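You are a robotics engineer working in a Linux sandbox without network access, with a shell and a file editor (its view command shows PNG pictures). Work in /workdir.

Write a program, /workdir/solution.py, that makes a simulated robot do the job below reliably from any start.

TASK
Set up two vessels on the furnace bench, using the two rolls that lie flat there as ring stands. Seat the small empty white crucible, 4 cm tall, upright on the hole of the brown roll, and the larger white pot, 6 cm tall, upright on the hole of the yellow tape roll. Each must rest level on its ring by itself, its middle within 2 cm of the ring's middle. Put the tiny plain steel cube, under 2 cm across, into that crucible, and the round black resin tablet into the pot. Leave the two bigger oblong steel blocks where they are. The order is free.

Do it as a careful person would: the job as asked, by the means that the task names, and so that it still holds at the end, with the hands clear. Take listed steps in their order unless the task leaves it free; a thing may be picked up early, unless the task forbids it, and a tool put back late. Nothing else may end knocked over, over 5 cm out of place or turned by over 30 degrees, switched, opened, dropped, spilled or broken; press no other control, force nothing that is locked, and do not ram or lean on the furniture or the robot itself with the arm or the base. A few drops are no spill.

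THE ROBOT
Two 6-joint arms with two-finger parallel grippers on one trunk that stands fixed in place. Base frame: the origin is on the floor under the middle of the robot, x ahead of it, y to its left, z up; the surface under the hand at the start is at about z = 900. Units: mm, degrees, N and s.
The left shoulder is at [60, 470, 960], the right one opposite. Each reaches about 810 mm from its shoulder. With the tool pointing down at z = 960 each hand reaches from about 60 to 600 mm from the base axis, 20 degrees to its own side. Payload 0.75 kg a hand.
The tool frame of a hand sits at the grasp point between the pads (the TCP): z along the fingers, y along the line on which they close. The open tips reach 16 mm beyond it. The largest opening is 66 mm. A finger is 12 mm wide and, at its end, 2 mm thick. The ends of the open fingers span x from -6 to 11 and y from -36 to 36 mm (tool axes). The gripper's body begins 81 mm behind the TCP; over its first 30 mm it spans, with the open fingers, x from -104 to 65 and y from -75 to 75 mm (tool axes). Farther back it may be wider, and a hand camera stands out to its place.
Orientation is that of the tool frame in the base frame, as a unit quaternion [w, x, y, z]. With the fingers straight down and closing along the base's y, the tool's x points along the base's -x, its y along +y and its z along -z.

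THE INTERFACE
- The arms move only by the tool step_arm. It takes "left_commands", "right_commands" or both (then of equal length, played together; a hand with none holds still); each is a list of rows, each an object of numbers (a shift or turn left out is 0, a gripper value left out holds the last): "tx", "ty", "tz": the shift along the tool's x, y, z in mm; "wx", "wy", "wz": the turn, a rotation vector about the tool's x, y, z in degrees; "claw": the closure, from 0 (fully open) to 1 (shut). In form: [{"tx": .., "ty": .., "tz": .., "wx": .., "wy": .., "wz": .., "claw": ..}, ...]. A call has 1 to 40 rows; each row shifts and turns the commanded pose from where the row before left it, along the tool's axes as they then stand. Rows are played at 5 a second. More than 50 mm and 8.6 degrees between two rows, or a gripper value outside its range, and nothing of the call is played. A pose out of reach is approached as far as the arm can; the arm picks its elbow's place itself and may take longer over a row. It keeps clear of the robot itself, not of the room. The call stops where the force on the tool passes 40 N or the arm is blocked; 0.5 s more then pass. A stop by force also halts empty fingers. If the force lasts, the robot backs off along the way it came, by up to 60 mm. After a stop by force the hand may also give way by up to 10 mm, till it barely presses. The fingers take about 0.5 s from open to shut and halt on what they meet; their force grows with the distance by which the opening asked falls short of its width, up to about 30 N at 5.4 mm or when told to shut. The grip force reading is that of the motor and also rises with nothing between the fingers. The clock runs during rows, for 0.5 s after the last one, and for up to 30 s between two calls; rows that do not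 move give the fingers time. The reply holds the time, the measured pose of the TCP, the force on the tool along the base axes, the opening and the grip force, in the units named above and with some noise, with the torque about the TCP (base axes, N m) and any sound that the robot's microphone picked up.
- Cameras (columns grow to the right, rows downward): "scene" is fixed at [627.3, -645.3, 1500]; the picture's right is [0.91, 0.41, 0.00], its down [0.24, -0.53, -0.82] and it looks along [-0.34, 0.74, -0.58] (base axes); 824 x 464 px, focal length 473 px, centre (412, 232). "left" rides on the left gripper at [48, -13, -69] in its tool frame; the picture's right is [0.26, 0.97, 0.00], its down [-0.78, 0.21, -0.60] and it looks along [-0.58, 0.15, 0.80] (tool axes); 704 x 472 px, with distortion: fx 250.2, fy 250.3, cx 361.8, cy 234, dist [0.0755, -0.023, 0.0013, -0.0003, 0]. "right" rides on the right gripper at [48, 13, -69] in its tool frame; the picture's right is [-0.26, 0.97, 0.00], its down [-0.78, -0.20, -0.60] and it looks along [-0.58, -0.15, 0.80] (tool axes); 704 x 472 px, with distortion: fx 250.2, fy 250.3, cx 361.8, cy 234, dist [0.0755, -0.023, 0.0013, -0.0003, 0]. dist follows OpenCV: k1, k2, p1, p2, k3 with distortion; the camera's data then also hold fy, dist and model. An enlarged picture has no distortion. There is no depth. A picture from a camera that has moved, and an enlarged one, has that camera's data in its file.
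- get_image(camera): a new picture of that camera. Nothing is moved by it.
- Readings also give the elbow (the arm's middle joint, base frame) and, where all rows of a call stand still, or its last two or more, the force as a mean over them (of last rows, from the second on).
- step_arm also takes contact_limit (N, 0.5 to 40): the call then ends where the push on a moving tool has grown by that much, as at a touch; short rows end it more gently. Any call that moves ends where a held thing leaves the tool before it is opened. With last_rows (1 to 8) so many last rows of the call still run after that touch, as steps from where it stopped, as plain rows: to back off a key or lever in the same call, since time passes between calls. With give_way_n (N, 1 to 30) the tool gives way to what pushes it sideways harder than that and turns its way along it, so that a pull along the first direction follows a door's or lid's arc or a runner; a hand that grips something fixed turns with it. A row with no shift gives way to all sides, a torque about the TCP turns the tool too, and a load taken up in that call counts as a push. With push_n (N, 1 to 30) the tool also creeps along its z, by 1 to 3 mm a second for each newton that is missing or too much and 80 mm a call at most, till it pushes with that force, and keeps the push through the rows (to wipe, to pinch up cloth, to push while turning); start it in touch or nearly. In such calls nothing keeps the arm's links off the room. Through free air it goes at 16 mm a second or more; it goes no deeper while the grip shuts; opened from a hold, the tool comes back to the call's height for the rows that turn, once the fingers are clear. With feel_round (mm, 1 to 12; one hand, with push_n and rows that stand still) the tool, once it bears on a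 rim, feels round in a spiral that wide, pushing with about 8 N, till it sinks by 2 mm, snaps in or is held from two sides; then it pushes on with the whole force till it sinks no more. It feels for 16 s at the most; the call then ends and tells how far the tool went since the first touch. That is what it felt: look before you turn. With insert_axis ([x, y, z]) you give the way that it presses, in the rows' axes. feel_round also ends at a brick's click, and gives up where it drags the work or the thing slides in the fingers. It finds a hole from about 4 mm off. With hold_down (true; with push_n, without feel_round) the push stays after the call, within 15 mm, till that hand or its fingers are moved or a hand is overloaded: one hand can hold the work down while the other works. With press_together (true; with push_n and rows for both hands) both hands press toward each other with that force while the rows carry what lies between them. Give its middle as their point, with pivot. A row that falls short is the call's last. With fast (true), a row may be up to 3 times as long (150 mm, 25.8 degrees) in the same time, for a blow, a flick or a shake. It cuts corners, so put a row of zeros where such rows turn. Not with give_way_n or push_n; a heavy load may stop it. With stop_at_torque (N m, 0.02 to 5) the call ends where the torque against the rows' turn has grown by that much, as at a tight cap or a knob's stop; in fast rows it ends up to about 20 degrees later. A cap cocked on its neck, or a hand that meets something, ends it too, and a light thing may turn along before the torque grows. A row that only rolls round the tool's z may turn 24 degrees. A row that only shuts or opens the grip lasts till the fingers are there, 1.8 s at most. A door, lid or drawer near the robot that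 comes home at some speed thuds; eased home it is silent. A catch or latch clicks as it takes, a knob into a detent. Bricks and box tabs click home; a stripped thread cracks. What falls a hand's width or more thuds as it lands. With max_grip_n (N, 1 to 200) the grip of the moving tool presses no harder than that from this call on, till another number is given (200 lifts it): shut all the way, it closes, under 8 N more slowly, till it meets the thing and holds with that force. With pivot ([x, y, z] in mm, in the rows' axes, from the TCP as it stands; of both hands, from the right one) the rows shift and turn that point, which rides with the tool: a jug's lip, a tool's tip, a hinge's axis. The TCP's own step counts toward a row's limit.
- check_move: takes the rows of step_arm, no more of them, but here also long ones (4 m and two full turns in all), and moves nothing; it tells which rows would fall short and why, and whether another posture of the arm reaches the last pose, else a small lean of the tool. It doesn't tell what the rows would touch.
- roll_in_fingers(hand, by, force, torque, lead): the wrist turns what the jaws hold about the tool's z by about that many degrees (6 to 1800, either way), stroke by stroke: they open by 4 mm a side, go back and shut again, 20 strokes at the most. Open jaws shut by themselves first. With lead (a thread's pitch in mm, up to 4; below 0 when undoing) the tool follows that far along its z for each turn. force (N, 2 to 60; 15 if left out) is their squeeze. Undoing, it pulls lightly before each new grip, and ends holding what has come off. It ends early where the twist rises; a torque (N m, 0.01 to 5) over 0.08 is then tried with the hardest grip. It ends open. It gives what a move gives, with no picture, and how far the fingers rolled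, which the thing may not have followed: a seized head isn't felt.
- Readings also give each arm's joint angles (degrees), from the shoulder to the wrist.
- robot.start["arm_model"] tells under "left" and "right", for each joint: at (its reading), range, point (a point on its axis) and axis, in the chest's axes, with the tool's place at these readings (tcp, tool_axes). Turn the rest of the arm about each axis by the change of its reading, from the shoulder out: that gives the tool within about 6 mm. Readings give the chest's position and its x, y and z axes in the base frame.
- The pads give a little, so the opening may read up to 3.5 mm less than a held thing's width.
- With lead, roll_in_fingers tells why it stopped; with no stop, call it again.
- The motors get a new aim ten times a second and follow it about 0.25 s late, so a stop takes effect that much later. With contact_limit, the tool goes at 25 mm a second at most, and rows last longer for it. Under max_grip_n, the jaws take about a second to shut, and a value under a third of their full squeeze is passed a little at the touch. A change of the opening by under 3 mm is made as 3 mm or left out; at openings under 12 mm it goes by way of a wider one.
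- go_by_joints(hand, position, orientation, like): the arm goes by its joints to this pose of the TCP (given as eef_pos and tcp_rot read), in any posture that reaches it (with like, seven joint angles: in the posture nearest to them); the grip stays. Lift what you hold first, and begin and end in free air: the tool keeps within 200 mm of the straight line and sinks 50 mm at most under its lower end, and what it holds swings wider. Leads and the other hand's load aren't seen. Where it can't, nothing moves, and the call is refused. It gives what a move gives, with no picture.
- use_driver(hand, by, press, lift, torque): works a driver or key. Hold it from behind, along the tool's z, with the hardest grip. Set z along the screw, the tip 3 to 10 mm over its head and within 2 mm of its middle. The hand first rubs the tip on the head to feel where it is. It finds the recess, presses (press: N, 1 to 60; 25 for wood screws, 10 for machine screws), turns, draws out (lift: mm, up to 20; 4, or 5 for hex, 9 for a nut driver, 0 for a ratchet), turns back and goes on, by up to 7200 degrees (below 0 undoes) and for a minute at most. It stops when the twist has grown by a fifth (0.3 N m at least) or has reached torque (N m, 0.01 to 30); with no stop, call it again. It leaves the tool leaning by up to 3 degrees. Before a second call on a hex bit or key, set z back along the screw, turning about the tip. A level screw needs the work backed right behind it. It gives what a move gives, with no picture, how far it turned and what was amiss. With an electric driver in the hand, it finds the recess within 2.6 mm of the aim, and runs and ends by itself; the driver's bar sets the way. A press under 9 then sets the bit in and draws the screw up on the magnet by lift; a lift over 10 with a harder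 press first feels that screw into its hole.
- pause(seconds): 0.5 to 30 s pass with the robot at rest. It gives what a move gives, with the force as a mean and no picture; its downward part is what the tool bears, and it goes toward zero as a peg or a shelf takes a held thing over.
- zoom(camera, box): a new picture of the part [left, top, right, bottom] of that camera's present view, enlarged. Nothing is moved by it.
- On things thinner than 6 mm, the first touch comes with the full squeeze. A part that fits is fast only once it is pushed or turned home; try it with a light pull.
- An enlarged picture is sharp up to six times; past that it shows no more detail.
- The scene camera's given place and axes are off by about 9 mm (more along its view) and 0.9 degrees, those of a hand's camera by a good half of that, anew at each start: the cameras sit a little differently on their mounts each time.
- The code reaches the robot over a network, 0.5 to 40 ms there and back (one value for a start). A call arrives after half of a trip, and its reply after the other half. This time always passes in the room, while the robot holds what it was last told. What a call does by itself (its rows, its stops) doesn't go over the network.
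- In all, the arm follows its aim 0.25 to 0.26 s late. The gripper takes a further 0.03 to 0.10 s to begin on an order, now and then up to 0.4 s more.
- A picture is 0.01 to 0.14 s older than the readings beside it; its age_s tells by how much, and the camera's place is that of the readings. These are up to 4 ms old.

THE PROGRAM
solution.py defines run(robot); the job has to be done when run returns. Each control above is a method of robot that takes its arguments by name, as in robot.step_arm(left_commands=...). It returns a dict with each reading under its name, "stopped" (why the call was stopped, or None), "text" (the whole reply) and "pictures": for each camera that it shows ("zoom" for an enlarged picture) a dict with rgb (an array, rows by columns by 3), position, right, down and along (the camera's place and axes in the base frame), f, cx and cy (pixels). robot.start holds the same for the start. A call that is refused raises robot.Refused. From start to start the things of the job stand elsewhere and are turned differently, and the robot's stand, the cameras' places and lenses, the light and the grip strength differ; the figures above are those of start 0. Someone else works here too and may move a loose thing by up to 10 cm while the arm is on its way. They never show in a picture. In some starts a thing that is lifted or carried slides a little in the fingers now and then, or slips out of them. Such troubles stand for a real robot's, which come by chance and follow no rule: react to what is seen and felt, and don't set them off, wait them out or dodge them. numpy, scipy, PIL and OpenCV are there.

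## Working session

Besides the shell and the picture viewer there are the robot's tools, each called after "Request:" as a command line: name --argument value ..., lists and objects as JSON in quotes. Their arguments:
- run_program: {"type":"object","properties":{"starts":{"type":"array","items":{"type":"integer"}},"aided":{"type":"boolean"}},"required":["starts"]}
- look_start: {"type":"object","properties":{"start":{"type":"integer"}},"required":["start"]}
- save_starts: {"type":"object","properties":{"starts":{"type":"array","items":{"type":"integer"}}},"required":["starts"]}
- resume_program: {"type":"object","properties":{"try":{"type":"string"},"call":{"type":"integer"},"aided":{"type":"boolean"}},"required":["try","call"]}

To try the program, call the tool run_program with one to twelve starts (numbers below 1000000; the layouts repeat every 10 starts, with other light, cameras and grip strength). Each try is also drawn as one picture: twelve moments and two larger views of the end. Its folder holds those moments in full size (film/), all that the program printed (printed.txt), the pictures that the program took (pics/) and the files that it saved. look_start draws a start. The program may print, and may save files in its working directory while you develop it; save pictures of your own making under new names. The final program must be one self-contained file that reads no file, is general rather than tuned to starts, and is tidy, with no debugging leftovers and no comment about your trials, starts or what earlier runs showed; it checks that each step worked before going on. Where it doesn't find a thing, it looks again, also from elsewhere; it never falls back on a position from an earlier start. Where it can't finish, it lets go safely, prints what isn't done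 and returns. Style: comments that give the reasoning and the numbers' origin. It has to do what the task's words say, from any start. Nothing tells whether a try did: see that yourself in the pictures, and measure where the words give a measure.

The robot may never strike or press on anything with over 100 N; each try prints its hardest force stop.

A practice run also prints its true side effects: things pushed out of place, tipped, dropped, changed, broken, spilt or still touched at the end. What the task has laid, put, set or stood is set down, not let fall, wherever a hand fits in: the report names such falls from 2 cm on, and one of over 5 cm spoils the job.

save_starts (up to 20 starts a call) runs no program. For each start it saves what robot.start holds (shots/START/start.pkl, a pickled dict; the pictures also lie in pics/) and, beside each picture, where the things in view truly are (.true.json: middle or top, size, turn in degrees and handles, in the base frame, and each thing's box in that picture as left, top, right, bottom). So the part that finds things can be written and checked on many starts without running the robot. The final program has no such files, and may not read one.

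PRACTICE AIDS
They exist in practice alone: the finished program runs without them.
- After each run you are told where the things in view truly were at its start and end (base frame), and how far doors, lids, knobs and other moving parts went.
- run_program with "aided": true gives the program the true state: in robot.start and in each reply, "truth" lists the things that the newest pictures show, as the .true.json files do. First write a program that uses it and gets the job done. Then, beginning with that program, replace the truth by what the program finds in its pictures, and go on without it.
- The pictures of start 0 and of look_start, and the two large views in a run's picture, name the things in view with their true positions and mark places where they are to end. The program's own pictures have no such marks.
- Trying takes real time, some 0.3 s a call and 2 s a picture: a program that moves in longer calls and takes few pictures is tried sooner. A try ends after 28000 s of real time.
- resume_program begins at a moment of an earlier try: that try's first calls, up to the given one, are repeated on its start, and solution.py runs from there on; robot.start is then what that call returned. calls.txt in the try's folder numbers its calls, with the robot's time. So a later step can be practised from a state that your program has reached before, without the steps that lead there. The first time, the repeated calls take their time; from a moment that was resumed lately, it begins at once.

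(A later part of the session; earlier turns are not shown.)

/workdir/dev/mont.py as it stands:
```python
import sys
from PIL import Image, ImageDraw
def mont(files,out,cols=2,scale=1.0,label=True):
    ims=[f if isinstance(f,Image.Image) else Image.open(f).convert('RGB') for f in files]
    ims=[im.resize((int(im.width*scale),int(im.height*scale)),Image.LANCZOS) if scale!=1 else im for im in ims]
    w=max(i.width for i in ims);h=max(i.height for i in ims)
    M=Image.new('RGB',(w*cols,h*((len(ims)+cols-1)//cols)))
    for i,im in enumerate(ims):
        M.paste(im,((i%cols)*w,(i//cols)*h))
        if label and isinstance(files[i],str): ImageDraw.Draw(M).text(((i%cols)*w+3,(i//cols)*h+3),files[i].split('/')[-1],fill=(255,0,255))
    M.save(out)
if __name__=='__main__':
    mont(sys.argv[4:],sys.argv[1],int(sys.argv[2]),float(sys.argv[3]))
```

Request:
run_program --starts '[58,53,57,51,68,65]' --aided true

```text
start 58: the program ran to its end; ended at 383 s after 319 calls; force stops 0; side effects: none; picture: runs/021_start58/film.png
truly, at the start (base frame, mm): crucible middle [503.0, -239.0, 920.0], turned -175.0 degrees; emery cloth roll middle [630.0, 40.0, 920.0], turned -8.0 degrees; dosing pot middle [497.0, 323.0, 930.0], turned -165.0 degrees; tape roll middle [456.0, 168.0, 925.0], turned 31.0 degrees; steel section middle [379.0, -139.0, 907.0], turned -143.0 degrees; resin tablet middle [399.0, 1.0, 911.0], turned 81.0 degrees; steel test block middle [440.0, -86.0, 908.0], turned -100.0 degrees; steel test block middle [440.0, 64.0, 908.0], turned -80.0 degrees; glued stud pair middle [420.0, 350.0, 938.0], turned 90.0 degrees; curing oven door middle [539.0, 333.0, 1207.0], turned to 0.0 degrees (shut 0.0, open 110.0); glued stud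 pair middle [430.0, 450.0, 938.0], turned 90.0 degrees; curing oven heat dial middle [535.0, 401.0, 962.0], turned to -0.0 degrees (shut 0.0, open 180.0)
truly, at the end (base frame, mm): crucible middle [603.0, 19.0, 945.0], turned 65.0 degrees; emery cloth roll middle [604.0, 19.0, 920.0], turned -8.0 degrees; dosing pot middle [497.0, 323.0, 930.0], turned -165.0 degrees; tape roll middle [456.0, 168.0, 925.0], turned 31.0 degrees; steel section middle [603.0, 19.0, 937.0], turned 110.0 degrees; resin tablet middle [399.0, 1.0, 911.0], turned 81.0 degrees; steel test block middle [440.0, -86.0, 908.0], turned -100.0 degrees; steel test block middle [440.0, 64.0, 908.0], turned -80.0 degrees; glued stud pair middle [430.0, 450.0, 938.0], turned 90.0 degrees; glued stud pair middle [420.0, 350.0, 938.0], turned 90.0 degrees; quench pot middle [735.0, -270.0, 968.0], turned 90.0 degrees; quench furnace drop gate middle [738.0, -270.0, 1083.0], slid to 0.0 (shut 0.0, open 122.0); curing oven power switch middle [535.0, 519.0, 962.0], turned to 0.0 degrees (shut 0.0, open 90.0); curing oven door middle [539.0, 333.0, 1207.0], turned to 0.0 degrees (shut 0.0, open 110.0); curing oven heat dial middle [535.0, 401.0, 962.0], turned to -0.0 degrees (shut 0.0, open 180.0); quench furnace lid middle [781.0, -270.0, 1166.0], turned to -0.0 degrees (shut 0.0, open 100.0)
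truly, parts that move: curing oven door turns from 0 (shut) to 110 (open) degrees: 0 at the start, 0 to 0 on the way, 0 at the end; curing oven heat dial turns from 0 (shut) to 180 (open) degrees: -0 at the start, -0 to -0 on the way, -0 at the end; curing oven power switch turns from 0 (shut) to 90 (open) degrees: 0 at the start, 0 to 0 on the way, 0 at the end; quench furnace drop gate slides from 0 (shut) to 122 (open) mm: 0 at the start, 0 to 0 on the way, 0 at the end; quench furnace lid turns from 0 (shut) to 100 (open) degrees: -0 at the start, -0 to -0 on the way, -0 at the end
from near by, the cube lies otherwise than was thought
RESULT [(28, 0, 1.4), (15, 3, 4.0), (28, 2, 3.0), (15, 3, 4.1), (28, 2, 3.0), (15, 1, 1.9), (28, 2, 3.0), (15, 5, 5.2), (28, 0, 0.9), (15, 2, 0.6), (28, 1, 2.3), (15, 0, 1.1)] [604.0, 19.0, 920.0]
Not done: the tablet was not seen in the pot; the pot does not sit level on
calls 320 real 840 cpu 57

start 53: the program ran to its end; ended at 357 s after 303 calls; force stops 0; side effects: none; picture: runs/021_start53/film.png
truly, at the start (base frame, mm): crucible middle [429.0, -288.0, 920.0], turned 62.0 degrees; emery cloth roll middle [621.0, -3.0, 920.0], turned -109.0 degrees; dosing pot middle [424.0, 269.0, 930.0], turned 17.0 degrees; tape roll middle [484.0, 40.0, 925.0], turned 0.0 degrees; steel section middle [541.0, -267.0, 907.0], turned -10.0 degrees; resin tablet middle [415.0, -129.0, 911.0], turned -94.0 degrees; steel test block middle [390.0, -188.0, 908.0], turned -100.0 degrees; steel test block middle [390.0, -38.0, 908.0], turned -80.0 degrees; curing oven door middle [489.0, 333.0, 1207.0], turned to 0.0 degrees (shut 0.0, open 110.0); glued stud pair middle [370.0, 350.0, 938.0], turned 90.0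 degrees; quench furnace drop gate middle [688.0, -270.0, 1083.0], slid to 0.0 (shut 0.0, open 122.0); curing oven heat dial middle [485.0, 401.0, 962.0], turned to 0.0 degrees (shut 0.0, open 180.0); glued stud pair middle [380.0, 450.0, 938.0], turned 90.0 degrees; quench pot middle [685.0, -270.0, 968.0], turned 90.0 degrees; quench furnace lid middle [731.0, -270.0, 1166.0], turned to -0.0 degrees (shut 0.0, open 100.0)
truly, at the end (base frame, mm): crucible middle [618.0, -17.0, 945.0], turned 7.0 degrees; emery cloth roll middle [618.0, -17.0, 920.0], turned -105.0 degrees; dosing pot middle [424.0, 269.0, 930.0], turned 17.0 degrees; tape roll middle [484.0, 40.0, 925.0], turned 0.0 degrees; steel section middle [618.0, -17.0, 936.0], turned -173.0 degrees; resin tablet middle [415.0, -129.0, 911.0], turned -94.0 degrees; steel test block middle [390.0, -38.0, 908.0], turned -80.0 degrees; glued stud pair middle [380.0, 450.0, 938.0], turned 90.0 degrees; quench pot middle [685.0, -270.0, 968.0], turned 90.0 degrees; steel test block middle [390.0, -188.0, 908.0], turned -100.0 degrees; glued stud pair middle [370.0, 350.0, 938.0], turned 90.0 degrees; quench furnace drop gate middle [688.0, -270.0, 1083.0], slid to 0.0 (shut 0.0, open 122.0); curing oven door middle [489.0, 333.0, 1207.0], turned to 0.0 degrees (shut 0.0, open 110.0); curing oven heat dial middle [485.0, 401.0, 962.0], turned to 0.0 degrees (shut 0.0, open 180.0); quench furnace lid middle [731.0, -270.0, 1166.0], turned to -0.0 degrees (shut 0.0, open 100.0)
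truly, parts that move: curing oven door turns from 0 (shut) to 110 (open) degrees: 0 at the start, 0 to 0 on the way, 0 at the end; quench furnace drop gate slides from 0 (shut) to 122 (open) mm: 0 at the start, 0 to 0 on the way, 0 at the end; curing oven heat dial turns from 0 (shut) to 180 (open) degrees: 0 at the start, 0 to 0 on the way, 0 at the end; quench furnace lid turns from 0 (shut) to 100 (open) degrees: -0 at the start, -0 to -0 on the way, -0 at the end
from near by, the cube lies otherwise than was thought
RESULT [(28, 2, 2.7), (15, 5, 4.7), (28, 2, 1.1), (15, 1, 0.2), (28, 1, 0.6), (15, 1, 0.3), (28, 4, 3.2), (15, 2, 1.4), (28, 2, 0.8), (15, 1, 0.1), (28, 0, 1.1), (15, 0, 0.5)] [618.0, -17.0, 920.0]
Not done: the tablet was not seen in the pot; the pot does not sit level on
calls 304 real 803 cpu 49

start 57: the program ran to its end; ended at 417 s after 340 calls; force stops 0; side effects: none; picture: runs/021_start57/film.png
truly, at the start (base frame, mm): crucible middle [351.0, -197.0, 920.0], turned 15.0 degrees; emery cloth roll middle [510.0, -48.0, 920.0], turned 49.0 degrees; dosing pot middle [350.0, 333.0, 930.0], turned 90.0 degrees; tape roll middle [334.0, 211.0, 925.0], turned -89.0 degrees; steel section middle [427.0, -300.0, 907.0], turned 125.0 degrees; resin tablet middle [317.0, -90.0, 911.0], turned 167.0 degrees; steel test block middle [390.0, -99.0, 908.0], turned -100.0 degrees; steel test block middle [390.0, 51.0, 908.0], turned -80.0 degrees; quench furnace heat switch middle [555.0, -272.0, 966.0], turned to -0.0 degrees (shut 0.0, open 90.0); quench furnace drop gate middle [688.0, -70.0, 1083.0], slid to 0.0 (shut 0.0, open 122.0)
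truly, at the end (base frame, mm): crucible middle [499.0, -25.0, 945.0], turned -36.0 degrees; emery cloth roll middle [499.0, -25.0, 920.0], turned 50.0 degrees; dosing pot middle [350.0, 333.0, 930.0], turned 90.0 degrees; tape roll middle [334.0, 211.0, 925.0], turned -89.0 degrees; steel section middle [499.0, -25.0, 936.0], turned -171.0 degrees; resin tablet middle [317.0, -90.0, 911.0], turned 167.0 degrees; steel test block middle [390.0, 51.0, 908.0], turned -80.0 degrees; steel test block middle [390.0, -99.0, 908.0], turned -100.0 degrees; quench pot middle [685.0, -70.0, 968.0], turned 90.0 degrees; quench furnace drop gate middle [688.0, -70.0, 1083.0], slid to 0.0 (shut 0.0, open 122.0); quench furnace heat switch middle [555.0, -272.0, 966.0], turned to -0.0 degrees (shut 0.0, open 90.0); quench furnace lid middle [731.0, -70.0, 1166.0], turned to -0.0 degrees (shut 0.0, open 100.0)
truly, parts that move: quench furnace heat switch turns from 0 (shut) to 90 (open) degrees: -0 at the start, -0 to -0 on the way, -0 at the end; quench furnace drop gate slides from 0 (shut) to 122 (open) mm: 0 at the start, 0 to 0 on the way, 0 at the end; curing oven door turns from 0 (shut) to 110 (open) degrees: 0 at the start, 0 to 0 on the way, 0 at the end; quench furnace lid turns from 0 (shut) to 100 (open) degrees: -0 at the start, -0 to -0 on the way, -0 at the end; curing oven heat dial turns from 0 (shut) to 180 (open) degrees: -0 at the start, -0 to -0 on the way, -0 at the end; curing oven power switch turns from 0 (shut) to 90 (open) degrees: -0 at the start, -0 to -0 on the way, -0 at the end
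from near by, the cube lies otherwise than was thought
RESULT [(28, 1, 2.1), (15, 2, 0.6), (28, 1, 0.9), (15, 1, 1.1), (28, 1, 0.8), (15, 1, 0.3), (28, 2, 0.6), (15, 1, 0.5), (28, 1, 0.6), (15, 1, 0.4), (28, 2, 1.3), (15, 0, 1.2)] [499.0, -25.0, 920.0]
Not done: the tablet was not seen in the pot; the pot does not sit level on
calls 341 real 925 cpu 81

start 51: the program ran to its end; ended at 369 s after 298 calls; force stops 0; side effects: none; picture: runs/021_start51/film.png
truly, at the start (base frame, mm): crucible middle [277.0, -429.0, 920.0], turned -3.0 degrees; emery cloth roll middle [448.0, -209.0, 920.0], turned -65.0 degrees; dosing pot middle [323.0, 202.0, 930.0], turned -91.0 degrees; tape roll middle [397.0, 13.0, 925.0], turned 161.0 degrees; steel section middle [500.0, -373.0, 907.0], turned 83.0 degrees; resin tablet middle [274.0, -86.0, 911.0], turned 164.0 degrees; curing oven door middle [439.0, 383.0, 1207.0], turned to 0.0 degrees (shut 0.0, open 110.0); glued stud pair middle [330.0, 500.0, 938.0], turned 90.0 degrees; glued stud pair middle [320.0, 400.0, 938.0], turned 90.0 degrees; curing oven heat dial middle [435.0, 451.0, 962.0], turned to -0.0 degrees (shut 0.0, open 180.0); quench furnace heat switch middle [505.0, -422.0, 966.0], turned to 0.0 degrees (shut 0.0, open 90.0); curing oven power switch middle [435.0, 569.0, 962.0], turned to 0.0 degrees (shut 0.0, open 90.0); steel test block middle [340.0, -240.0, 908.0], turned -100.0 degrees; quench furnace drop gate middle [638.0, -220.0, 1083.0], slid to 0.0 (shut 0.0, open 122.0); steel test block middle [340.0, -90.0, 908.0], turned -80.0 degrees; quench furnace lid middle [681.0, -220.0, 1166.0], turned to -0.0 degrees (shut 0.0, open 100.0)
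truly, at the end (base frame, mm): crucible middle [453.0, -208.0, 945.0], turned -22.0 degrees; emery cloth roll middle [453.0, -208.0, 920.0], turned -65.0 degrees; dosing pot middle [323.0, 202.0, 930.0], turned -91.0 degrees; tape roll middle [397.0, 13.0, 925.0], turned 161.0 degrees; steel section middle [454.0, -208.0, 939.0], turned -95.0 degrees; resin tablet middle [274.0, -86.0, 911.0], turned 164.0 degrees; steel test block middle [340.0, -240.0, 908.0], turned -100.0 degrees; steel test block middle [340.0, -90.0, 908.0], turned -80.0 degrees; glued stud pair middle [330.0, 500.0, 938.0], turned 90.0 degrees; glued stud pair middle [320.0, 400.0, 938.0], turned 90.0 degrees; quench pot middle [635.0, -220.0, 968.0], turned 90.0 degrees; quench furnace heat switch middle [505.0, -422.0, 966.0], turned to 0.0 degrees (shut 0.0, open 90.0); quench furnace drop gate middle [638.0, -220.0, 1083.0], slid to 0.0 (shut 0.0, open 122.0); curing oven door middle [439.0, 383.0, 1207.0], turned to 0.0 degrees (shut 0.0, open 110.0); curing oven heat dial middle [435.0, 451.0, 962.0], turned to -0.0 degrees (shut 0.0, open 180.0); curing oven power switch middle [435.0, 569.0, 962.0], turned to 0.0 degrees (shut 0.0, open 90.0)
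truly, parts that move: curing oven door turns from 0 (shut) to 110 (open) degrees: 0 at the start, 0 to 0 on the way, 0 at the end; curing oven heat dial turns from 0 (shut) to 180 (open) degrees: -0 at the start, -0 to -0 on the way, -0 at the end; quench furnace heat switch turns from 0 (shut) to 90 (open) degrees: 0 at the start, 0 to 0 on the way, 0 at the end; curing oven power switch turns from 0 (shut) to 90 (open) degrees: 0 at the start, 0 to 0 on the way, 0 at the end; quench furnace drop gate slides from 0 (shut) to 122 (open) mm: 0 at the start, 0 to 0 on the way, 0 at the end; quench furnace lid turns from 0 (shut) to 100 (open) degrees: -0 at the start, -0 to -0 on the way, -0 at the end
from near by, the cube lies otherwise than was thought
RESULT [(28, 1, 0.5), (15, 1, 1.0), (28, 2, 1.4), (15, 2, 1.4), (28, 3, 2.7), (15, 1, 0.9), (28, 1, 1.0), (15, 1, 1.1), (28, 1, 1.2), (15, 1, 1.2), (28, 1, 0.9), (15, 2, 1.7)] [453.0, -208.0, 920.0]
Not done: the tablet was not seen in the pot; the pot does not sit level on
calls 299 real 805 cpu 75

start 68: the program ran to its end; ended at 403 s after 353 calls; force stops 1, the hardest at 40 N; side effects: none; picture: runs/021_start68/film.png
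truly, at the start (base frame, mm): crucible middle [503.0, -239.0, 920.0], turned -175.0 degrees; emery cloth roll middle [630.0, 40.0, 920.0], turned -8.0 degrees; dosing pot middle [497.0, 323.0, 930.0], turned -165.0 degrees; tape roll middle [456.0, 168.0, 925.0], turned 31.0 degrees; steel section middle [379.0, -139.0, 907.0], turned -143.0 degrees; resin tablet middle [399.0, 1.0, 911.0], turned 81.0 degrees; curing oven door middle [539.0, 333.0, 1207.0], turned to 0.0 degrees (shut 0.0, open 110.0); glued stud pair middle [420.0, 350.0, 938.0], turned 90.0 degrees; steel test block middle [440.0, 64.0, 908.0], turned -80.0 degrees; glued stud pair middle [430.0, 450.0, 938.0], turned 90.0 degrees; curing oven heat dial middle [535.0, 401.0, 962.0], turned to 0.0 degrees (shut 0.0, open 180.0); steel test block middle [440.0, -86.0, 908.0], turned -100.0 degrees; quench furnace heat switch middle [605.0, -472.0, 966.0], turned to 0.0 degrees (shut 0.0, open 90.0)
truly, at the end (base frame, mm): crucible middle [597.0, 16.0, 945.0], turned 87.0 degrees; emery cloth roll middle [597.0, 16.0, 920.0], turned -7.0 degrees; dosing pot middle [497.0, 323.0, 930.0], turned -165.0 degrees; tape roll middle [456.0, 168.0, 925.0], turned 31.0 degrees; steel section middle [597.0, 15.0, 936.0], turned 132.0 degrees; resin tablet middle [399.0, 1.0, 911.0], turned 81.0 degrees; steel test block middle [440.0, -86.0, 908.0], turned -100.0 degrees; steel test block middle [440.0, 64.0, 908.0], turned -80.0 degrees; glued stud pair middle [430.0, 450.0, 938.0], turned 90.0 degrees; glued stud pair middle [420.0, 350.0, 938.0], turned 90.0 degrees; quench pot middle [735.0, -270.0, 968.0], turned 90.0 degrees; quench furnace drop gate middle [738.0, -270.0, 1083.0], slid to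 0.0 (shut 0.0, open 122.0); curing oven power switch middle [535.0, 519.0, 962.0], turned to -0.0 degrees (shut 0.0, open 90.0); curing oven heat dial middle [535.0, 401.0, 962.0], turned to 0.0 degrees (shut 0.0, open 180.0); quench furnace lid middle [781.0, -270.0, 1166.0], turned to -0.0 degrees (shut 0.0, open 100.0); curing oven door middle [539.0, 333.0, 1207.0], turned to 0.0 degrees (shut 0.0, open 110.0)
truly, parts that move: curing oven door turns from 0 (shut) to 110 (open) degrees: 0 at the start, 0 to 0 on the way, 0 at the end; curing oven heat dial turns from 0 (shut) to 180 (open) degrees: 0 at the start, 0 to 0 on the way, 0 at the end; quench furnace heat switch turns from 0 (shut) to 90 (open) degrees: 0 at the start, 0 to 0 on the way, 0 at the end; curing oven power switch turns from 0 (shut) to 90 (open) degrees: -0 at the start, -0 to -0 on the way, -0 at the end; quench furnace drop gate slides from 0 (shut) to 122 (open) mm: 0 at the start, 0 to 0 on the way, 0 at the end; quench furnace lid turns from 0 (shut) to 100 (open) degrees: -0 at the start, -0 to -0 on the way, -0 at the end
from near by, the cube lies otherwise than was thought
the right arm stopped: stopped in row 2 (right hand): the force on the tool
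RESULT [(28, 8, 8.8), (15, 1, 3.6), (28, 2, 3.3), (15, 1, 0.8), (28, 1, 2.6), (15, 5, 4.4), (28, 2, 3.0), (15, 2, 1.2), (28, 3, 2.1), (15, 4, 2.1), (28, 2, 0.9), (15, 3, 1.7)] [597.0, 16.0, 920.0]
Not done: the tablet was not seen in the pot; the pot does not sit level on
calls 354 real 869 cpu 58

start 65: the program ran to its end; ended at 401 s after 330 calls; force stops 0; side effects: none; picture: runs/021_start65/film.png
truly, at the start (base frame, mm): crucible middle [465.0, -211.0, 920.0], turned -30.0 degrees; emery cloth roll middle [584.0, 34.0, 920.0], turned 83.0 degrees; dosing pot middle [400.0, 307.0, 930.0], turned 91.0 degrees; tape roll middle [345.0, 143.0, 925.0], turned 83.0 degrees; steel section middle [371.0, -150.0, 907.0], turned -164.0 degrees; resin tablet middle [282.0, 10.0, 911.0], turned -15.0 degrees; steel test block middle [389.0, -100.0, 908.0], turned -100.0 degrees; steel test block middle [389.0, 50.0, 908.0], turned -80.0 degrees; curing oven door middle [439.0, 383.0, 1207.0], turned to 0.0 degrees (shut 0.0, open 110.0); glued stud pair middle [320.0, 400.0, 938.0], turned 90.0 degrees; quench furnace drop gate middle [638.0, -220.0, 1083.0], slid to 0.0 (shut 0.0, open 122.0); curing oven heat dial middle [435.0, 451.0, 962.0], turned to 0.0 degrees (shut 0.0, open 180.0); quench furnace lid middle [681.0, -220.0, 1166.0], turned to -0.0 degrees (shut 0.0, open 100.0); quench pot middle [635.0, -220.0, 968.0], turned 90.0 degrees; glued stud pair middle [330.0, 500.0, 938.0], turned 90.0 degrees
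truly, at the end (base frame, mm): crucible middle [574.0, 40.0, 945.0], turned 10.0 degrees; emery cloth roll middle [574.0, 40.0, 920.0], turned 83.0 degrees; dosing pot middle [400.0, 307.0, 930.0], turned 91.0 degrees; tape roll middle [345.0, 143.0, 925.0], turned 83.0 degrees; steel section middle [574.0, 40.0, 937.0], turned 54.0 degrees; resin tablet middle [282.0, 10.0, 911.0], turned -15.0 degrees; steel test block middle [389.0, 50.0, 908.0], turned -80.0 degrees; steel test block middle [389.0, -100.0, 908.0], turned -100.0 degrees; quench pot middle [635.0, -220.0, 968.0], turned 90.0 degrees; quench furnace drop gate middle [638.0, -220.0, 1083.0], slid to 0.0 (shut 0.0, open 122.0); quench furnace heat switch middle [505.0, -422.0, 966.0], turned to 0.0 degrees (shut 0.0, open 90.0); quench furnace lid middle [681.0, -220.0, 1166.0], turned to -0.0 degrees (shut 0.0, open 100.0); curing oven door middle [439.0, 383.0, 1207.0], turned to 0.0 degrees (shut 0.0, open 110.0); glued stud pair middle [320.0, 400.0, 938.0], turned 90.0 degrees
truly, parts that move: curing oven door turns from 0 (shut) to 110 (open) degrees: 0 at the start, 0 to 0 on the way, 0 at the end; quench furnace drop gate slides from 0 (shut) to 122 (open) mm: 0 at the start, 0 to 0 on the way, 0 at the end; curing oven heat dial turns from 0 (shut) to 180 (open) degrees: 0 at the start, 0 to 0 on the way, 0 at the end; quench furnace lid turns from 0 (shut) to 100 (open) degrees: -0 at the start, -0 to -0 on the way, -0 at the end; curing oven power switch turns from 0 (shut) to 90 (open) degrees: -0 at the start, -0 to -0 on the way, -0 at the end; quench furnace heat switch turns from 0 (shut) to 90 (open) degrees: 0 at the start, 0 to 0 on the way, 0 at the end
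the right arm stopped: stopped in row 21 (right hand): the held thing left 
the cube has slipped out of the fingers
a thing has moved
this hand cannot bring the crucible to a free spot
from near by, the crucible lies otherwise than was thought
RESULT [(28, 6, 6.1), (15, 0, 0.6), (28, 0, 0.0), (15, 2, 2.9), (28, 4, 4.0), (15, 2, 0.3), (28, 2, 2.3), (15, 1, 0.7), (28, 1, 0.8), (15, 1, 0.5), (28, 2, 0.7), (15, 1, 2.1)] [574.0, 40.0, 920.0]
Not done: the tablet was not seen in the pot; the pot does not sit level on
calls 331 real 872 cpu 66
```

```bash
cd /workdir/runs; n=$(grep -n 'arm stopped' 021_start68/trace.txt | head -1 | cut -d: -f1); sed -n "$((n-22)),$((n+32))p" 021_start68/trace.txt | cut -c1-190; echo; echo ======; n=$(grep -n 'a thing has moved' 021_start65/trace.txt | head -1 | cut -d: -f1); sed -n "$((n-25)),$((n+40))p" 021_start65/trace.txt | cut -c1-190
```

```text
36  INSIDE cube 1 votes 2
37 CLAW right 66.0 -> 66.0 0.0
38 MOVE right 17 to [512.8 -293.2 963.6] az 105 t 60 miss [2.2 -1.8 2.7 -0.3 -1. -0.4] q [ 78. 57. 88. -114.] F 20 
39 LOOK right 250 yellow 0.72/67; brown 0.73/59; pot 0.75/20; crucib 0.56/175; tablet 0.70/23; block 0.55/20; stud 0.36/11 | new [] | dtool [0.6 -0.6 -1.3 -0.3 0. -0.]
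39  true crucible [503.0, -239.0, 920.0] tilt 0 z [900.0, 940.0] est [500.9 -246.6 920.6] lean 0.0
40 MOVE right 5 to [508.8 -276.1 953.7] az 105 t 60 miss [-1.2 0.3 -0.8 -0. -0. -0.3] q [ 80. 58. 85. -115.] F 7 
41 LOOK right 250 yellow 0.81/21; brown 0.91/46; pot 0.64/14; crucib 0.56/202; second 0.70/10; stud 0.44/9 | new [] | dtool [-0. -0.4 -0.2 -0.1 -0.1 -0.]
41  true crucible [503.0, -239.0, 920.0] tilt 0 z [900.0, 940.0] est [500.9 -246.8 920.6] lean 0.0
42 MOVE right 5 to [503.2 -255.4 941.2] az 105 t 60 miss [1. -1. 0.5 -0.4 -0.1 -0.4] q [ 81. 59. 82. -115.] F 7 
43 LOOK right 250 brown 0.85/41; crucib 0.84/160 | new [] | dtool [0.1 0.2 -0.2 -0. 0. -0.]
43  true crucible [503.0, -239.0, 920.0] tilt 0 z [900.0, 940.0] est [500.9 -246.9 920.6] lean 0.0
44 CLAW right 0.0 -> 43.2 28.1
45 MOVE right 6 to [505.4 -260.6 966.3] az 105 t 60 miss [-0.2 0. -1.8 0.2 0.6 0.2] q [ 80. 59. 85. -112.] F 11 
46 LOOK right 250 brown 0.55/132; crucib 0.95/147; second 0.70/10 | new [] | dtool [-0.1 -0.3 -0. 0. -0. 0.]
46  true crucible [505.0, -243.0, 943.0] tilt 1 z [923.0, 964.0] est [502.5 -251.7 943.8] lean 1.4
46  held [0. 0.7 -0.6 -0.3 0. 0.9]
47 MOVE right 18 to [617.7 21.7 998.8] az 45 t 60 miss [-1.5 2.4 -9.3 -1.1 0.7 0.3] q [36. 5. 30. -6.] F 36 
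48 LOOK right 250 brown 0.95/289; crucib 0.93/148 | new [] | dtool [1.6 1.7 1.6 0.3 -0.4 0.]
48  true crucible [624.0, 39.0, 971.0] tilt 1 z [950.0, 991.0] est [624. 32.1 970.2] lean 0.8
48  held [0.2 0.7 -0.8 -0.3 0. 0.8]
49 MOVE right 1 to [620.1 23.8 988.9] az 45 t 60 miss [-1. 2.2 -2.1 -0.1 0.3 0.1] q [37. 5. 29. -6.] F 33 
50 MOVE right 1 to [620.1 23.8 988.9] az 45 t 60 miss [-0.3 -0.4 -9.9 -0.4 0.8 -0.2] q [38. 5. 28. -6.] F 21 stopped in row 2 (right hand): the force on the tool passed its limit at 40 N (th
50 ## the right arm stopped: stopped in row 2 (right hand): the force on the tool passed its limit at 40 N (the readings are from after the stop); the commanded pose is now the measured one
51 LOOK right 250 brown 0.92/295; crucib 0.86/113 | new [] | dtool [0.3 0.4 -0. 0. -0. 0.]
51  true crucible [626.0, 36.0, 959.0] tilt 1 z [938.0, 979.0] est [625.6 29.7 958.1] lean 0.8
51  held [0.3 0.6 -1. -0.3 0. 0.7]
52 MOVE right 7 to [614.6 18.6 1009.3] az 45 t 59 miss [0.6 -0. -8.2 -0.6 0.7 -0.1] q [38. 5. 32. -5.] F 9 
53 MOVE right 1 to [617.7 21.3 998.8] az 45 t 60 miss [-0.1 1.3 -4.2 -0.4 0.6 0.3] q [37. 6. 30. -7.] F 24 
54 LOOK right 250 brown 0.95/292; crucib 0.72/149 | new [] | dtool [0.5 0.8 0.2 0. -0. 0.]
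54  true crucible [625.0, 36.0, 975.0] tilt 6 z [952.0, 997.0] est [624.3 29.4 974.8] lean 1.4
54  held [-0.5 0.6 -1.3 -0.7 0.7 1.2]
55 MOVE right 2 to [619.4 23.5 987.9] az 45 t 61 miss [-0.9 -0.8 -2.5 -0.2 -0.1 -0.1] q [41. 5. 25. -6.] F 39 
56 MOVE right 1 to [619.4 23.5 987.9] az 45 t 61 miss [0.5 -0.6 7.1 0.2 -0.4 -0.1] q [40. 5. 26. -6.] F 34 
57 MOVE right 2 to [619.4 23.5 987.9] az 45 t 61 miss [0.6 -1.1 -0. 0.2 -0.1 -0.] q [41. 6. 26. -7.] F 7 
58 LOOK right 250 brown 0.95/298; crucib 0.74/152 | new [] | dtool [0.3 0.3 -0. -0. -0. -0.]
58  true crucible [628.0, 36.0, 968.0] tilt 7 z [945.0, 991.0] est [626.8 29. 968.1] lean 0.4
58  held [-0.6 0.8 -1.3 -1. 0.6 1.3]
59 MOVE right 4 to [622.7 26.6 970.8] az 45 t 61 miss [0.4 -1.9 0.4 -0.1 -0.1 -0.1] q [40. 5. 25. -7.] F 33 
60 MOVE right 1 to [622.7 26.6 970.8] az 45 t 61 miss [-0.5 -0.4 0.7 0.3 -0. 0.1] q [40. 6. 24. -8.] F 28 
61 LOOK right 250 brown 0.88/362; crucib 0.75/102 | new [] | dtool [0.4 0.3 -0. 0. 0. -0.]
61  true crucible [630.0, 40.0, 951.0] tilt 7 z [928.0, 975.0] est [629.7 32.8 950.7] lean 1.6
61  held [-0.3 0.6 -0. -1.4 -0.8 0.5]
62 MOVE right 7 to [620.6 24.3 957.] az 45 t 59 miss [-0.5 1. 7.7 0.1 -0.7 0.5] q [41. 6. 25. -8.] F 37 
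64 CLAW right 59.4 -> 58.8 0.1
65 MOVE right 10 to [592.5 -1.9 989.8] az 45 t 60 miss [0. -2. 0.1 -0.3 -0.3 -0.3] q [60. 8. 18. -10.] F 30 
66 LOOK right 250 brown 0.92/263; crucib 0.86/132 | new [] | dtool [-0.5 0.3 -0.4 -0.2 0.1 0.]
66  true crucible [627.0, 38.0, 944.0] tilt 8 z [920.0, 969.0] est [627.3 31.9 944.6] lean 8.8
67 CLAW right 66.0 -> 66.0 0.0
68 MOVE right 5 to [598.2 -14.2 976.9] az 61 t 72 miss [2.5 -6.7 0.6 -0.8 -0. -1.4] q [ 68. 87. 21. -101.] F 6 
69 LOOK right 250 yellow 0.95/44; brown 0.87/232; pot 0.71/96; crucib 0.71/124; second 0.71/14 | new [] | dtool [0.2 0.5 0.6 0.2 0. 0.3]
69  true crucible [627.0, 38.0, 944.0] tilt 8 z [920.0, 969.0] est [627.1 31.8 944.7] lean 9.1
70 MOVE right 5 to [607.6 1.7 970.5] az 61 t 72 miss [-0.3 -0.4 -0.9 -0.3 -0.1 -0.6] q [61. 84. 21. -97.] F 22 
71 LOOK right 250 brown 0.84/273; pot 0.91/99; crucib 0.97/76; second 0.55/11 | new [] | dtool [-0.2 -0.1 -0. 0. -0. 0.]
71  true crucible [627.0, 38.0, 944.0] tilt 8 z [920.0, 969.0] est [627.2 31.8 944.7] lean 9.2
72 MOVE right 6 to [619.8 22.3 962.8] az 61 t 72 miss [0.1 -0.6 -1.3 -0.2 0.1 0.3] q [49. 73. 22. -85.] F 19 

======
78 MOVE left 2 to [588. 26.4 987.3] az -15 t 49 miss [-0.1 0.5 8.6 -0.3 -0.5 -0.1] q [51. 29. 49. -48.] F 30 
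79 LOOK left 250 brown 0.96/303; crucib 0.70/185 | new [] | dtool [0.6 0. 0.3 -0. -0.2 -0.1]
79  true crucible [585.0, 35.0, 971.0] tilt 1 z [951.0, 992.0] est [593.2 25.5 971.9] lean 0.7
79  held [1.4 -0.4 -0.6 0.3 -1.2 0.3]
80 MOVE left 4 to [590.9 25.8 977.2] az -15 t 49 miss [1.5 -0.8 7.6 -0.8 -0.6 0.1] q [51. 30. 48. -49.] F 7 
81 MOVE left 2 to [590.9 25.8 977.2] az -15 t 49 miss [-0.4 -0.7 3.9 0.2 -0.7 -0.4] q [52. 30. 48. -49.] F 6 
82 MOVE left 1 to [590.9 25.8 977.2] az -15 t 49 miss [-0.8 -0.5 3.9 -0. -0.2 -0.2] q [51. 30. 48. -48.] F 21 
83 MOVE left 1 to [590.9 25.8 977.2] az -15 t 49 miss [-0.1 -0.5 4. -0.2 -0.4 0.1] q [51. 30. 48. -49.] F 11 
84 LOOK left 250 brown 0.86/335; crucib 0.46/157 | new [] | dtool [0.3 0.2 0.2 -0. -0.1 -0.]
84  true crucible [589.0, 33.0, 960.0] tilt 3 z [938.0, 982.0] est [597.1 23.6 958.5] lean 0.6
84  held [-0.5 -0.3 -0.5 0.3 -0.3 -0.3]
85 MOVE left 2 to [588.9 26. 975.8] az -15 t 50 miss [0.1 0.2 5.1 -0.6 -0.4 -0.2] q [54. 32. 46. -51.] F 28 
86 MOVE left 2 to [588.9 26. 975.8] az -15 t 50 miss [-0.4 -0.4 4.8 -0.2 -0.5 -0.] q [54. 32. 46. -51.] F 25 
87 MOVE left 1 to [588.9 26. 975.8] az -15 t 50 miss [-0.4 -0.4 4.9 -0.3 -0.4 -0.1] q [54. 32. 46. -51.] F 24 
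88 MOVE left 1 to [588.9 26. 975.8] az -15 t 50 miss [1.5 -0.5 4.8 -0.5 -0.3 0.1] q [53. 32. 47. -51.] F 21 
89 LOOK left 250 brown 0.87/346; crucib 0.45/150 | new [] | dtool [-0.2 -0.2 0.2 -0. -0. -0.]
89  true crucible [588.0, 33.0, 960.0] tilt 4 z [938.0, 982.0] est [597.3 23.5 958.5] lean 1.4
89  held [-1.6 -0.1 -0.4 0.5 -1.2 0.1]
90 MOVE left 2 to [588.8 25.9 975.1] az -15 t 49 miss [1.1 -0.6 5.5 -0.4 -0.4 -0.2] q [52. 30. 47. -49.] F 19 
91 MOVE left 2 to [588.8 25.9 975.1] az -15 t 49 miss [-0.5 -0.4 -3.2 0.2 0.3 0.] q [52. 30. 48. -49.] F 19 
92 MOVE left 1 to [588.8 25.9 975.1] az -15 t 49 miss [-0.4 -0.2 -3.3 0.1 0.3 0.1] q [52. 30. 48. -49.] F 21 
93 MOVE left 1 to [588.8 25.9 975.1] az -15 t 49 miss [-0.6 0.1 -3.2 -0. 0.4 0.] q [53. 30. 48. -49.] F 29 
94 LOOK left 250 brown 0.91/374; crucib 0.40/129? | new [] | dtool [-0.1 -0.3 0.1 0. 0.1 -0.]
94  true crucible [586.0, 34.0, 959.0] tilt 10 z [934.0, 984.0] est [594.3 24.4 949.5] lean 0.4
94  held [-1.6 -0.1 -0.4 0.6 -1.2 0.1]
94 ## a thing has moved
95 LOOK left 250 brown 0.93/390; crucib 0.64/88 | new [] | dtool [-0. -0. -0. 0. 0. -0.]
95  true crucible [586.0, 34.0, 959.0] tilt 10 z [934.0, 984.0] est [595.5 24. 958.8] lean 13.6
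95  held [-6.8 -0.8 -9.3 0.6 11.8 -2.3]
96 MOVE left 9 to [554.6 34.9 1001.8] az -15 t 48 miss [-0.5 1.8 -14. 0.5 0.9 0.2] q [63. 32. 47. -53.] F 27 
96 ## this hand cannot bring the crucible to a free spot
97 LOOK left 250 brown 0.78/290; crucib 0.61/90 | new [] | dtool [0.2 -0.4 -0.7 0. -0. -0.1]
97  true crucible [553.0, 44.0, 974.0] tilt 15 z [947.0, 1002.0] est [561.9 34.7 974.7] lean 15.7
97  held [-7.3 -0.9 -10. 0.6 12.9 -2.8]
98 MOVE left 7 to [547.8 38.2 1017.1] az -15 t 47 miss [-1.3 2.5 -7.9 0.7 1. 0.2] q [62. 30. 51. -50.] F 9 
99 MOVE left 16 to [301.3 -61.2 947.7] az 0 t 63 miss [-1.8 -0.2 -1.6 0.1 -0.1 0.5] q [ 66. 62. 79. -105.] F 24 
100 LOOK left 250 crucib 0.43/84?; yellow 0.93/90; brown 0.88/16; tablet 0.73/179; block 0.70/74; second 0.87/83 | new [] | dtool [-0.1 -0.2 -3. -0.2 -0.2 -0.6]
100  true crucible [305.0, -56.0, 933.0] tilt 31 z [901.0, 965.0] est [310.1 -60.8 933.2] lean 0.4
100  true tablet [282.0, 10.0, 911.0] tilt 0 z [900.0, 922.0] est [288.4 5.5 911.] lean 0.0
100  held [-7.3 -0.9 -10. 0.6 12.9 -2.8]
101 MOVE left 2 to [305.4 -61.3 938.5] az 0 t 60 miss [0.1 0.1 0.7 0.2 -0.4 0.1] q [ 64. 59. 79. -102.] F 23 
102 LOOK left 250 yellow 0.92/79; brown 0.73/11; crucib 0.58/92; tablet 0.76/190; block 0.70/64; second 0.84/83 | new [] | dtool [-0.1 0.2 0.1 -0. -0. -0.]
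102  true crucible [311.0, -55.0, 929.0] tilt 28 z [898.0, 960.0] est [314.9 -60.1 928.2] lean 0.5
102  true tablet [282.0, 10.0, 911.0] tilt 0 z [900.0, 922.0] est [288.4 5.5 911.] lean 0.0
102  held [-6.9 -1. -9.8 1.1 10.4 -3.9]
103 MOVE left 1 to [305.4 -61.7 936.6] az -0 t 60 miss [-0. -1.5 -0.7 -0.4 0.1 0.] q [ 64. 59. 79. -102.] F 24 
104 LOOK left 250 yellow 0.95/77; brown 0.80/10; crucib 0.45/91; tablet 0.76/187; block 0.72/65; second 0.64/66 | new [] | dtool [0.2 0.2 0.1 -0. -0. -0.]
104  true crucible [311.0, -57.0, 925.0] tilt 28 z [894.0, 956.0] est [314.7 -62. 925.1] lean 0.5
104  true tablet [282.0, 10.0, 911.0] tilt 0 z [900.0, 922.0] est [288.3 5.6 911.] lean 0.1
104  held [-7. -1. -9.7 1.2 10.5 -4.]
105 MOVE left 7 to [304.1 -59. 921.6] az 0 t 60 miss [0.9 -4. 8.9 -0.4 -1.5 -0.7] q [ 65. 61. 78. -104.] F 17 
107 CLAW left 59.4 -> 59.4 0.0
108 MOVE left 9 to [265.1 -63.7 951.9] az -1 t 62 miss [1. -1.7 6. -0.6 -0.3 -0.3] q [ 65. 60. 82. -104.] F 22 
109 LOOK left 250 yellow 0.82/125; brown 0.75/91; pot 0.96/24; crucib 0.47/146; tablet 0.58/126; block 0.53/60; second 0.86/64 | new [] | dtool [0.2 0.3 -0.7 -0.2 -0.1 -0.2]
109  true crucible [328.0, -51.0, 920.0] tilt 0 z [900.0, 940.0] est [314.8 -61.1 922.1] lean 0.6
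110 CLAW left 66.0 -> 66.1 0.1
111 MOVE left 6 to [279.1 -40.3 973.9] az -30 t 50 miss [0.4 0.2 4.8 -0.5 -0.2 0.2] q [93. 51. 47. -85.] F 20 
112 LOOK left 250 yellow 0.95/60; brown 0.95/43; crucib 0.03/155; tablet 0.84/172; block 0.91/100 | new ['crucible'] | dtool [-1.2 2.1 -0.9 -0.1 0.3 0.1]
112  true tablet [282.0, 10.0, 911.0] tilt 0 z [900.0, 922.0] est [288.9 5.6 910.9] lean 0.1
112 ## from near by, the crucible lies otherwise than was thought
113 LOOK left 250 yellow 0.96/69; brown 1.00/35; crucib 0.30/135; tablet 0.81/182; block 0.95/97; second 0.67/24 | new ['crucible'] | dtool [0.1 -0.1 -0.1 0. 0. 0.]
113  true tablet [282.0, 10.0, 911.0] tilt 0 z [900.0, 922.0] est [288.9 5.6 910.9] lean 0.1
114 CLAW left 66.0 -> 66.1 0.0
115 MOVE left 3 to [293. -45.6 971.5] az -15 t 50 miss [-1. 1.6 -6.1 0.5 0.3 0.1] q [81. 50. 62. -92.] F 20 
116 LOOK left 250 yellow 0.95/171; brown 0.68/65; crucib 0.65/150; tablet 0.75/185; block 0.87/95; second 0.74/43 | new [] | dtool [0.6 -0.2 -0.7 0.2 -0.1 -0.1]
116  true crucible [328.0, -51.0, 920.0] tilt 0 z [900.0, 940.0] est [333.4 -56.5 920.4] lean 0.0
```

```bash
cd /workdir; R=runs/021_start65; sed -n '/^6[4-9] /p;/^7[0-8] /p' $R/trace.txt | cut -c1-170; python3 dev/mont.py /tmp/m.png 3 0.62 $R/o076_left.jpg $R/o079_left.jpg $R/o084_left.jpg $R/o089_left.jpg $R/o094_left.jpg $R/o095_left.jpg 2>&1 | tail -1; python3 - <<'E'
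import pickle,numpy as np
L=pickle.load(open('/workdir/runs/021_start65/log.pkl','rb'))
for i in list(range(72,97)):
    n,kw,r=L[i]
    t={x['name']:x for x in r.get('truth',[]) or []}
    print(i,r.get('left_eef_pos'),r.get('left_opening'),[(k[:5],t[k]['centre'],t[k].get('tilt')) for k in ('crucible','emery cloth roll','steel section') if k in t])
E
```

```text
64 MOVE right 21 to [220. -470. 1120.] az 0 t 0 miss [-7.3 0.8 8.7 0.6 -1.8 0.5] q [110. -0. 106. 2.] F 9 
65 CLAW left 66.0 -> 66.1 0.1
66 MOVE left 23 to [548.7 32.8 992.2] az -15 t 55 miss [-4.5 -10.7 -10.1 -0.1 -0.1 -0.2] q [68. 49. 42. -68.] F 22 
67 LOOK left 250 brown 0.88/294; crucib 0.70/114 | new [] | dtool [-0.6 -7.2 -0.6 -0.4 -0.1 -0.3]
67  true crucible [584.0, 34.0, 944.0] tilt 6 z [922.0, 967.0] est [592.9 23.9 944.8] lean 6.7
68 MOVE left 5 to [563.2 29.9 980.4] az -15 t 56 miss [-1.1 -1.4 -2.4 -0.4 0.6 0.2] q [67. 48. 41. -66.] F 18 
69 MOVE left 1 to [563.2 29.9 980.4] az -15 t 56 miss [0.1 0.1 -2.6 0. 0.1 0.2] q [68. 49. 41. -67.] F 19 
70 MOVE left 1 to [563.2 29.9 980.4] az -15 t 56 miss [-0.2 0.1 -3. 0.1 0.2 0.1] q [68. 49. 41. -67.] F 5 
71 MOVE left 1 to [563.2 29.9 980.4] az -15 t 56 miss [0.5 -0.2 -2.1 -0.1 -0. -0.] q [68. 49. 40. -67.] F 15 
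72 LOOK left 250 brown 0.77/262; crucib 0.71/125 | new [] | dtool [0.1 -0. 0.3 0.1 -0. 0.1]
72  true crucible [584.0, 34.0, 944.0] tilt 6 z [922.0, 967.0] est [592.8 24. 944.8] lean 6.8
73 MOVE left 5 to [583.2 25.3 966.4] az -15 t 56 miss [0. -0.4 0.9 -0.2 -0.1 -0.2] q [63. 48. 40. -64.] F 23 
74 LOOK left 250 brown 0.77/297; crucib 0.75/148 | new [] | dtool [0.1 -0. 0.3 0. 0.1 -0.1]
74  true crucible [584.0, 34.0, 944.0] tilt 6 z [922.0, 967.0] est [592.7 24. 944.8] lean 6.9
75 CLAW left 0.0 -> 42.5 15.6
76 MOVE left 6 to [579.7 25.7 993.5] az -15 t 56 miss [-0.9 0.2 -18.2 1.1 1.4 0.2] q [61. 44. 42. -61.] F 12 
77 LOOK left 250 brown 0.09/275?; crucib 0.61/148 | new [] | dtool [-0. -0. -0. -0. -0. 0.]
77  true crucible [578.0, 34.0, 951.0] tilt 5 z [929.0, 974.0] est [586.3 25.1 951.7] lean 6.8
77  held [0.9 -0.2 -0. 0. -1.4 0.]
78 MOVE left 2 to [588. 26.4 987.3] az -15 t 49 miss [-0.1 0.5 8.6 -0.3 -0.5 -0.1] q [51. 29. 49. -48.] F 30 
FileNotFoundError: [Errno 2] No such file or directory: 'runs/021_start65/o076_left.jpg'
72 None None [('cruci', [584.0, 34.0, 944.0], 6), ('emery', [584.0, 34.0, 920.0], 0), ('steel', [584.0, 33.0, 937.0], 93)]
73 [582.3, 51.3, 962.1] 66.1 [('cruci', [584.0, 34.0, 944.0], 6), ('emery', [584.0, 34.0, 920.0], 0), ('steel', [584.0, 33.0, 937.0], 93)]
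74 None None [('cruci', [584.0, 34.0, 944.0], 6), ('emery', [584.0, 34.0, 920.0], 0), ('steel', [584.0, 33.0, 937.0], 93)]
75 [583.5, 50.9, 963.0] 42.5 [('cruci', [584.0, 33.0, 944.0], 5), ('emery', [584.0, 33.0, 920.0], 0), ('steel', [584.0, 33.0, 937.0], 93)]
76 [577.1, 51.5, 969.5] 42.1 [('cruci', [578.0, 34.0, 951.0], 5), ('emery', [578.0, 35.0, 926.0], 0), ('steel', [579.0, 34.0, 944.0], 92)]
77 None None [('cruci', [578.0, 34.0, 951.0], 5), ('emery', [578.0, 35.0, 926.0], 0), ('steel', [579.0, 34.0, 944.0], 92)]
78 [584.5, 49.5, 990.5] 42.1 [('cruci', [585.0, 35.0, 971.0], 1), ('emery', [578.0, 35.0, 920.0], 0), ('steel', [585.0, 34.0, 964.0], 89)]
79 None None [('cruci', [585.0, 35.0, 971.0], 1), ('emery', [578.0, 35.0, 920.0], 0), ('steel', [585.0, 34.0, 964.0], 89)]
80 [588.7, 47.8, 979.4] 42.1 [('cruci', [589.0, 33.0, 960.0], 1), ('emery', [578.0, 35.0, 920.0], 0), ('steel', [589.0, 32.0, 953.0], 90)]
81 [586.9, 48.0, 975.7] 41.4 [('cruci', [588.0, 33.0, 960.0], 3), ('emery', [578.0, 35.0, 920.0], 0), ('steel', [588.0, 33.0, 953.0], 92)]
82 [586.4, 48.0, 975.7] 41.2 [('cruci', [588.0, 33.0, 960.0], 3), ('emery', [578.0, 35.0, 920.0], 0), ('steel', [588.0, 33.0, 953.0], 93)]
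83 [587.1, 48.1, 975.8] 41.0 [('cruci', [589.0, 33.0, 960.0], 3), ('emery', [578.0, 35.0, 920.0], 0), ('steel', [589.0, 33.0, 953.0], 92)]
84 None None [('cruci', [589.0, 33.0, 960.0], 3), ('emery', [578.0, 35.0, 920.0], 0), ('steel', [589.0, 33.0, 953.0], 92)]
85 [585.3, 49.2, 975.2] 41.0 [('cruci', [587.0, 33.0, 960.0], 6), ('emery', [578.0, 35.0, 920.0], 0), ('steel', [588.0, 33.0, 952.0], 95)]
86 [584.8, 48.7, 974.9] 41.0 [('cruci', [587.0, 33.0, 960.0], 7), ('emery', [578.0, 35.0, 920.0], 0), ('steel', [588.0, 33.0, 952.0], 95)]
87 [584.8, 48.6, 975.0] 41.0 [('cruci', [587.0, 33.0, 960.0], 6), ('emery', [578.0, 35.0, 920.0], 0), ('steel', [588.0, 33.0, 952.0], 95)]
88 [586.6, 48.4, 974.9] 41.0 [('cruci', [588.0, 33.0, 960.0], 4), ('emery', [578.0, 35.0, 920.0], 0), ('steel', [588.0, 33.0, 953.0], 93)]
89 None None [('cruci', [588.0, 33.0, 960.0], 4), ('emery', [578.0, 35.0, 920.0], 0), ('steel', [588.0, 33.0, 953.0], 93)]
90 [586.1, 48.1, 974.8] 40.9 [('cruci', [588.0, 33.0, 960.0], 5), ('emery', [578.0, 35.0, 920.0], 0), ('steel', [588.0, 33.0, 953.0], 94)]
91 [584.4, 48.2, 966.3] 39.2 [('cruci', [586.0, 33.0, 959.0], 10), ('emery', [578.0, 35.0, 920.0], 0), ('steel', [587.0, 33.0, 952.0], 98)]
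92 [584.5, 48.4, 966.2] 39.2 [('cruci', [586.0, 33.0, 959.0], 10), ('emery', [578.0, 35.0, 920.0], 0), ('steel', [587.0, 33.0, 952.0], 98)]
93 [584.3, 48.7, 966.3] 39.2 [('cruci', [586.0, 34.0, 959.0], 10), ('emery', [578.0, 35.0, 920.0], 0), ('steel', [587.0, 33.0, 952.0], 98)]
94 None None [('cruci', [586.0, 34.0, 959.0], 10), ('emery', [578.0, 35.0, 920.0], 0), ('steel', [587.0, 33.0, 952.0], 98)]
95 None None [('cruci', [586.0, 34.0, 959.0], 10), ('emery', [578.0, 35.0, 920.0], 0), ('steel', [587.0, 33.0, 952.0], 98)]
96 [550.1, 59.8, 981.5] 39.1 [('cruci', [553.0, 44.0, 974.0], 15), ('emery', [577.0, 35.0, 920.0], 0), ('steel', [554.0, 43.0, 967.0], 103)]
```

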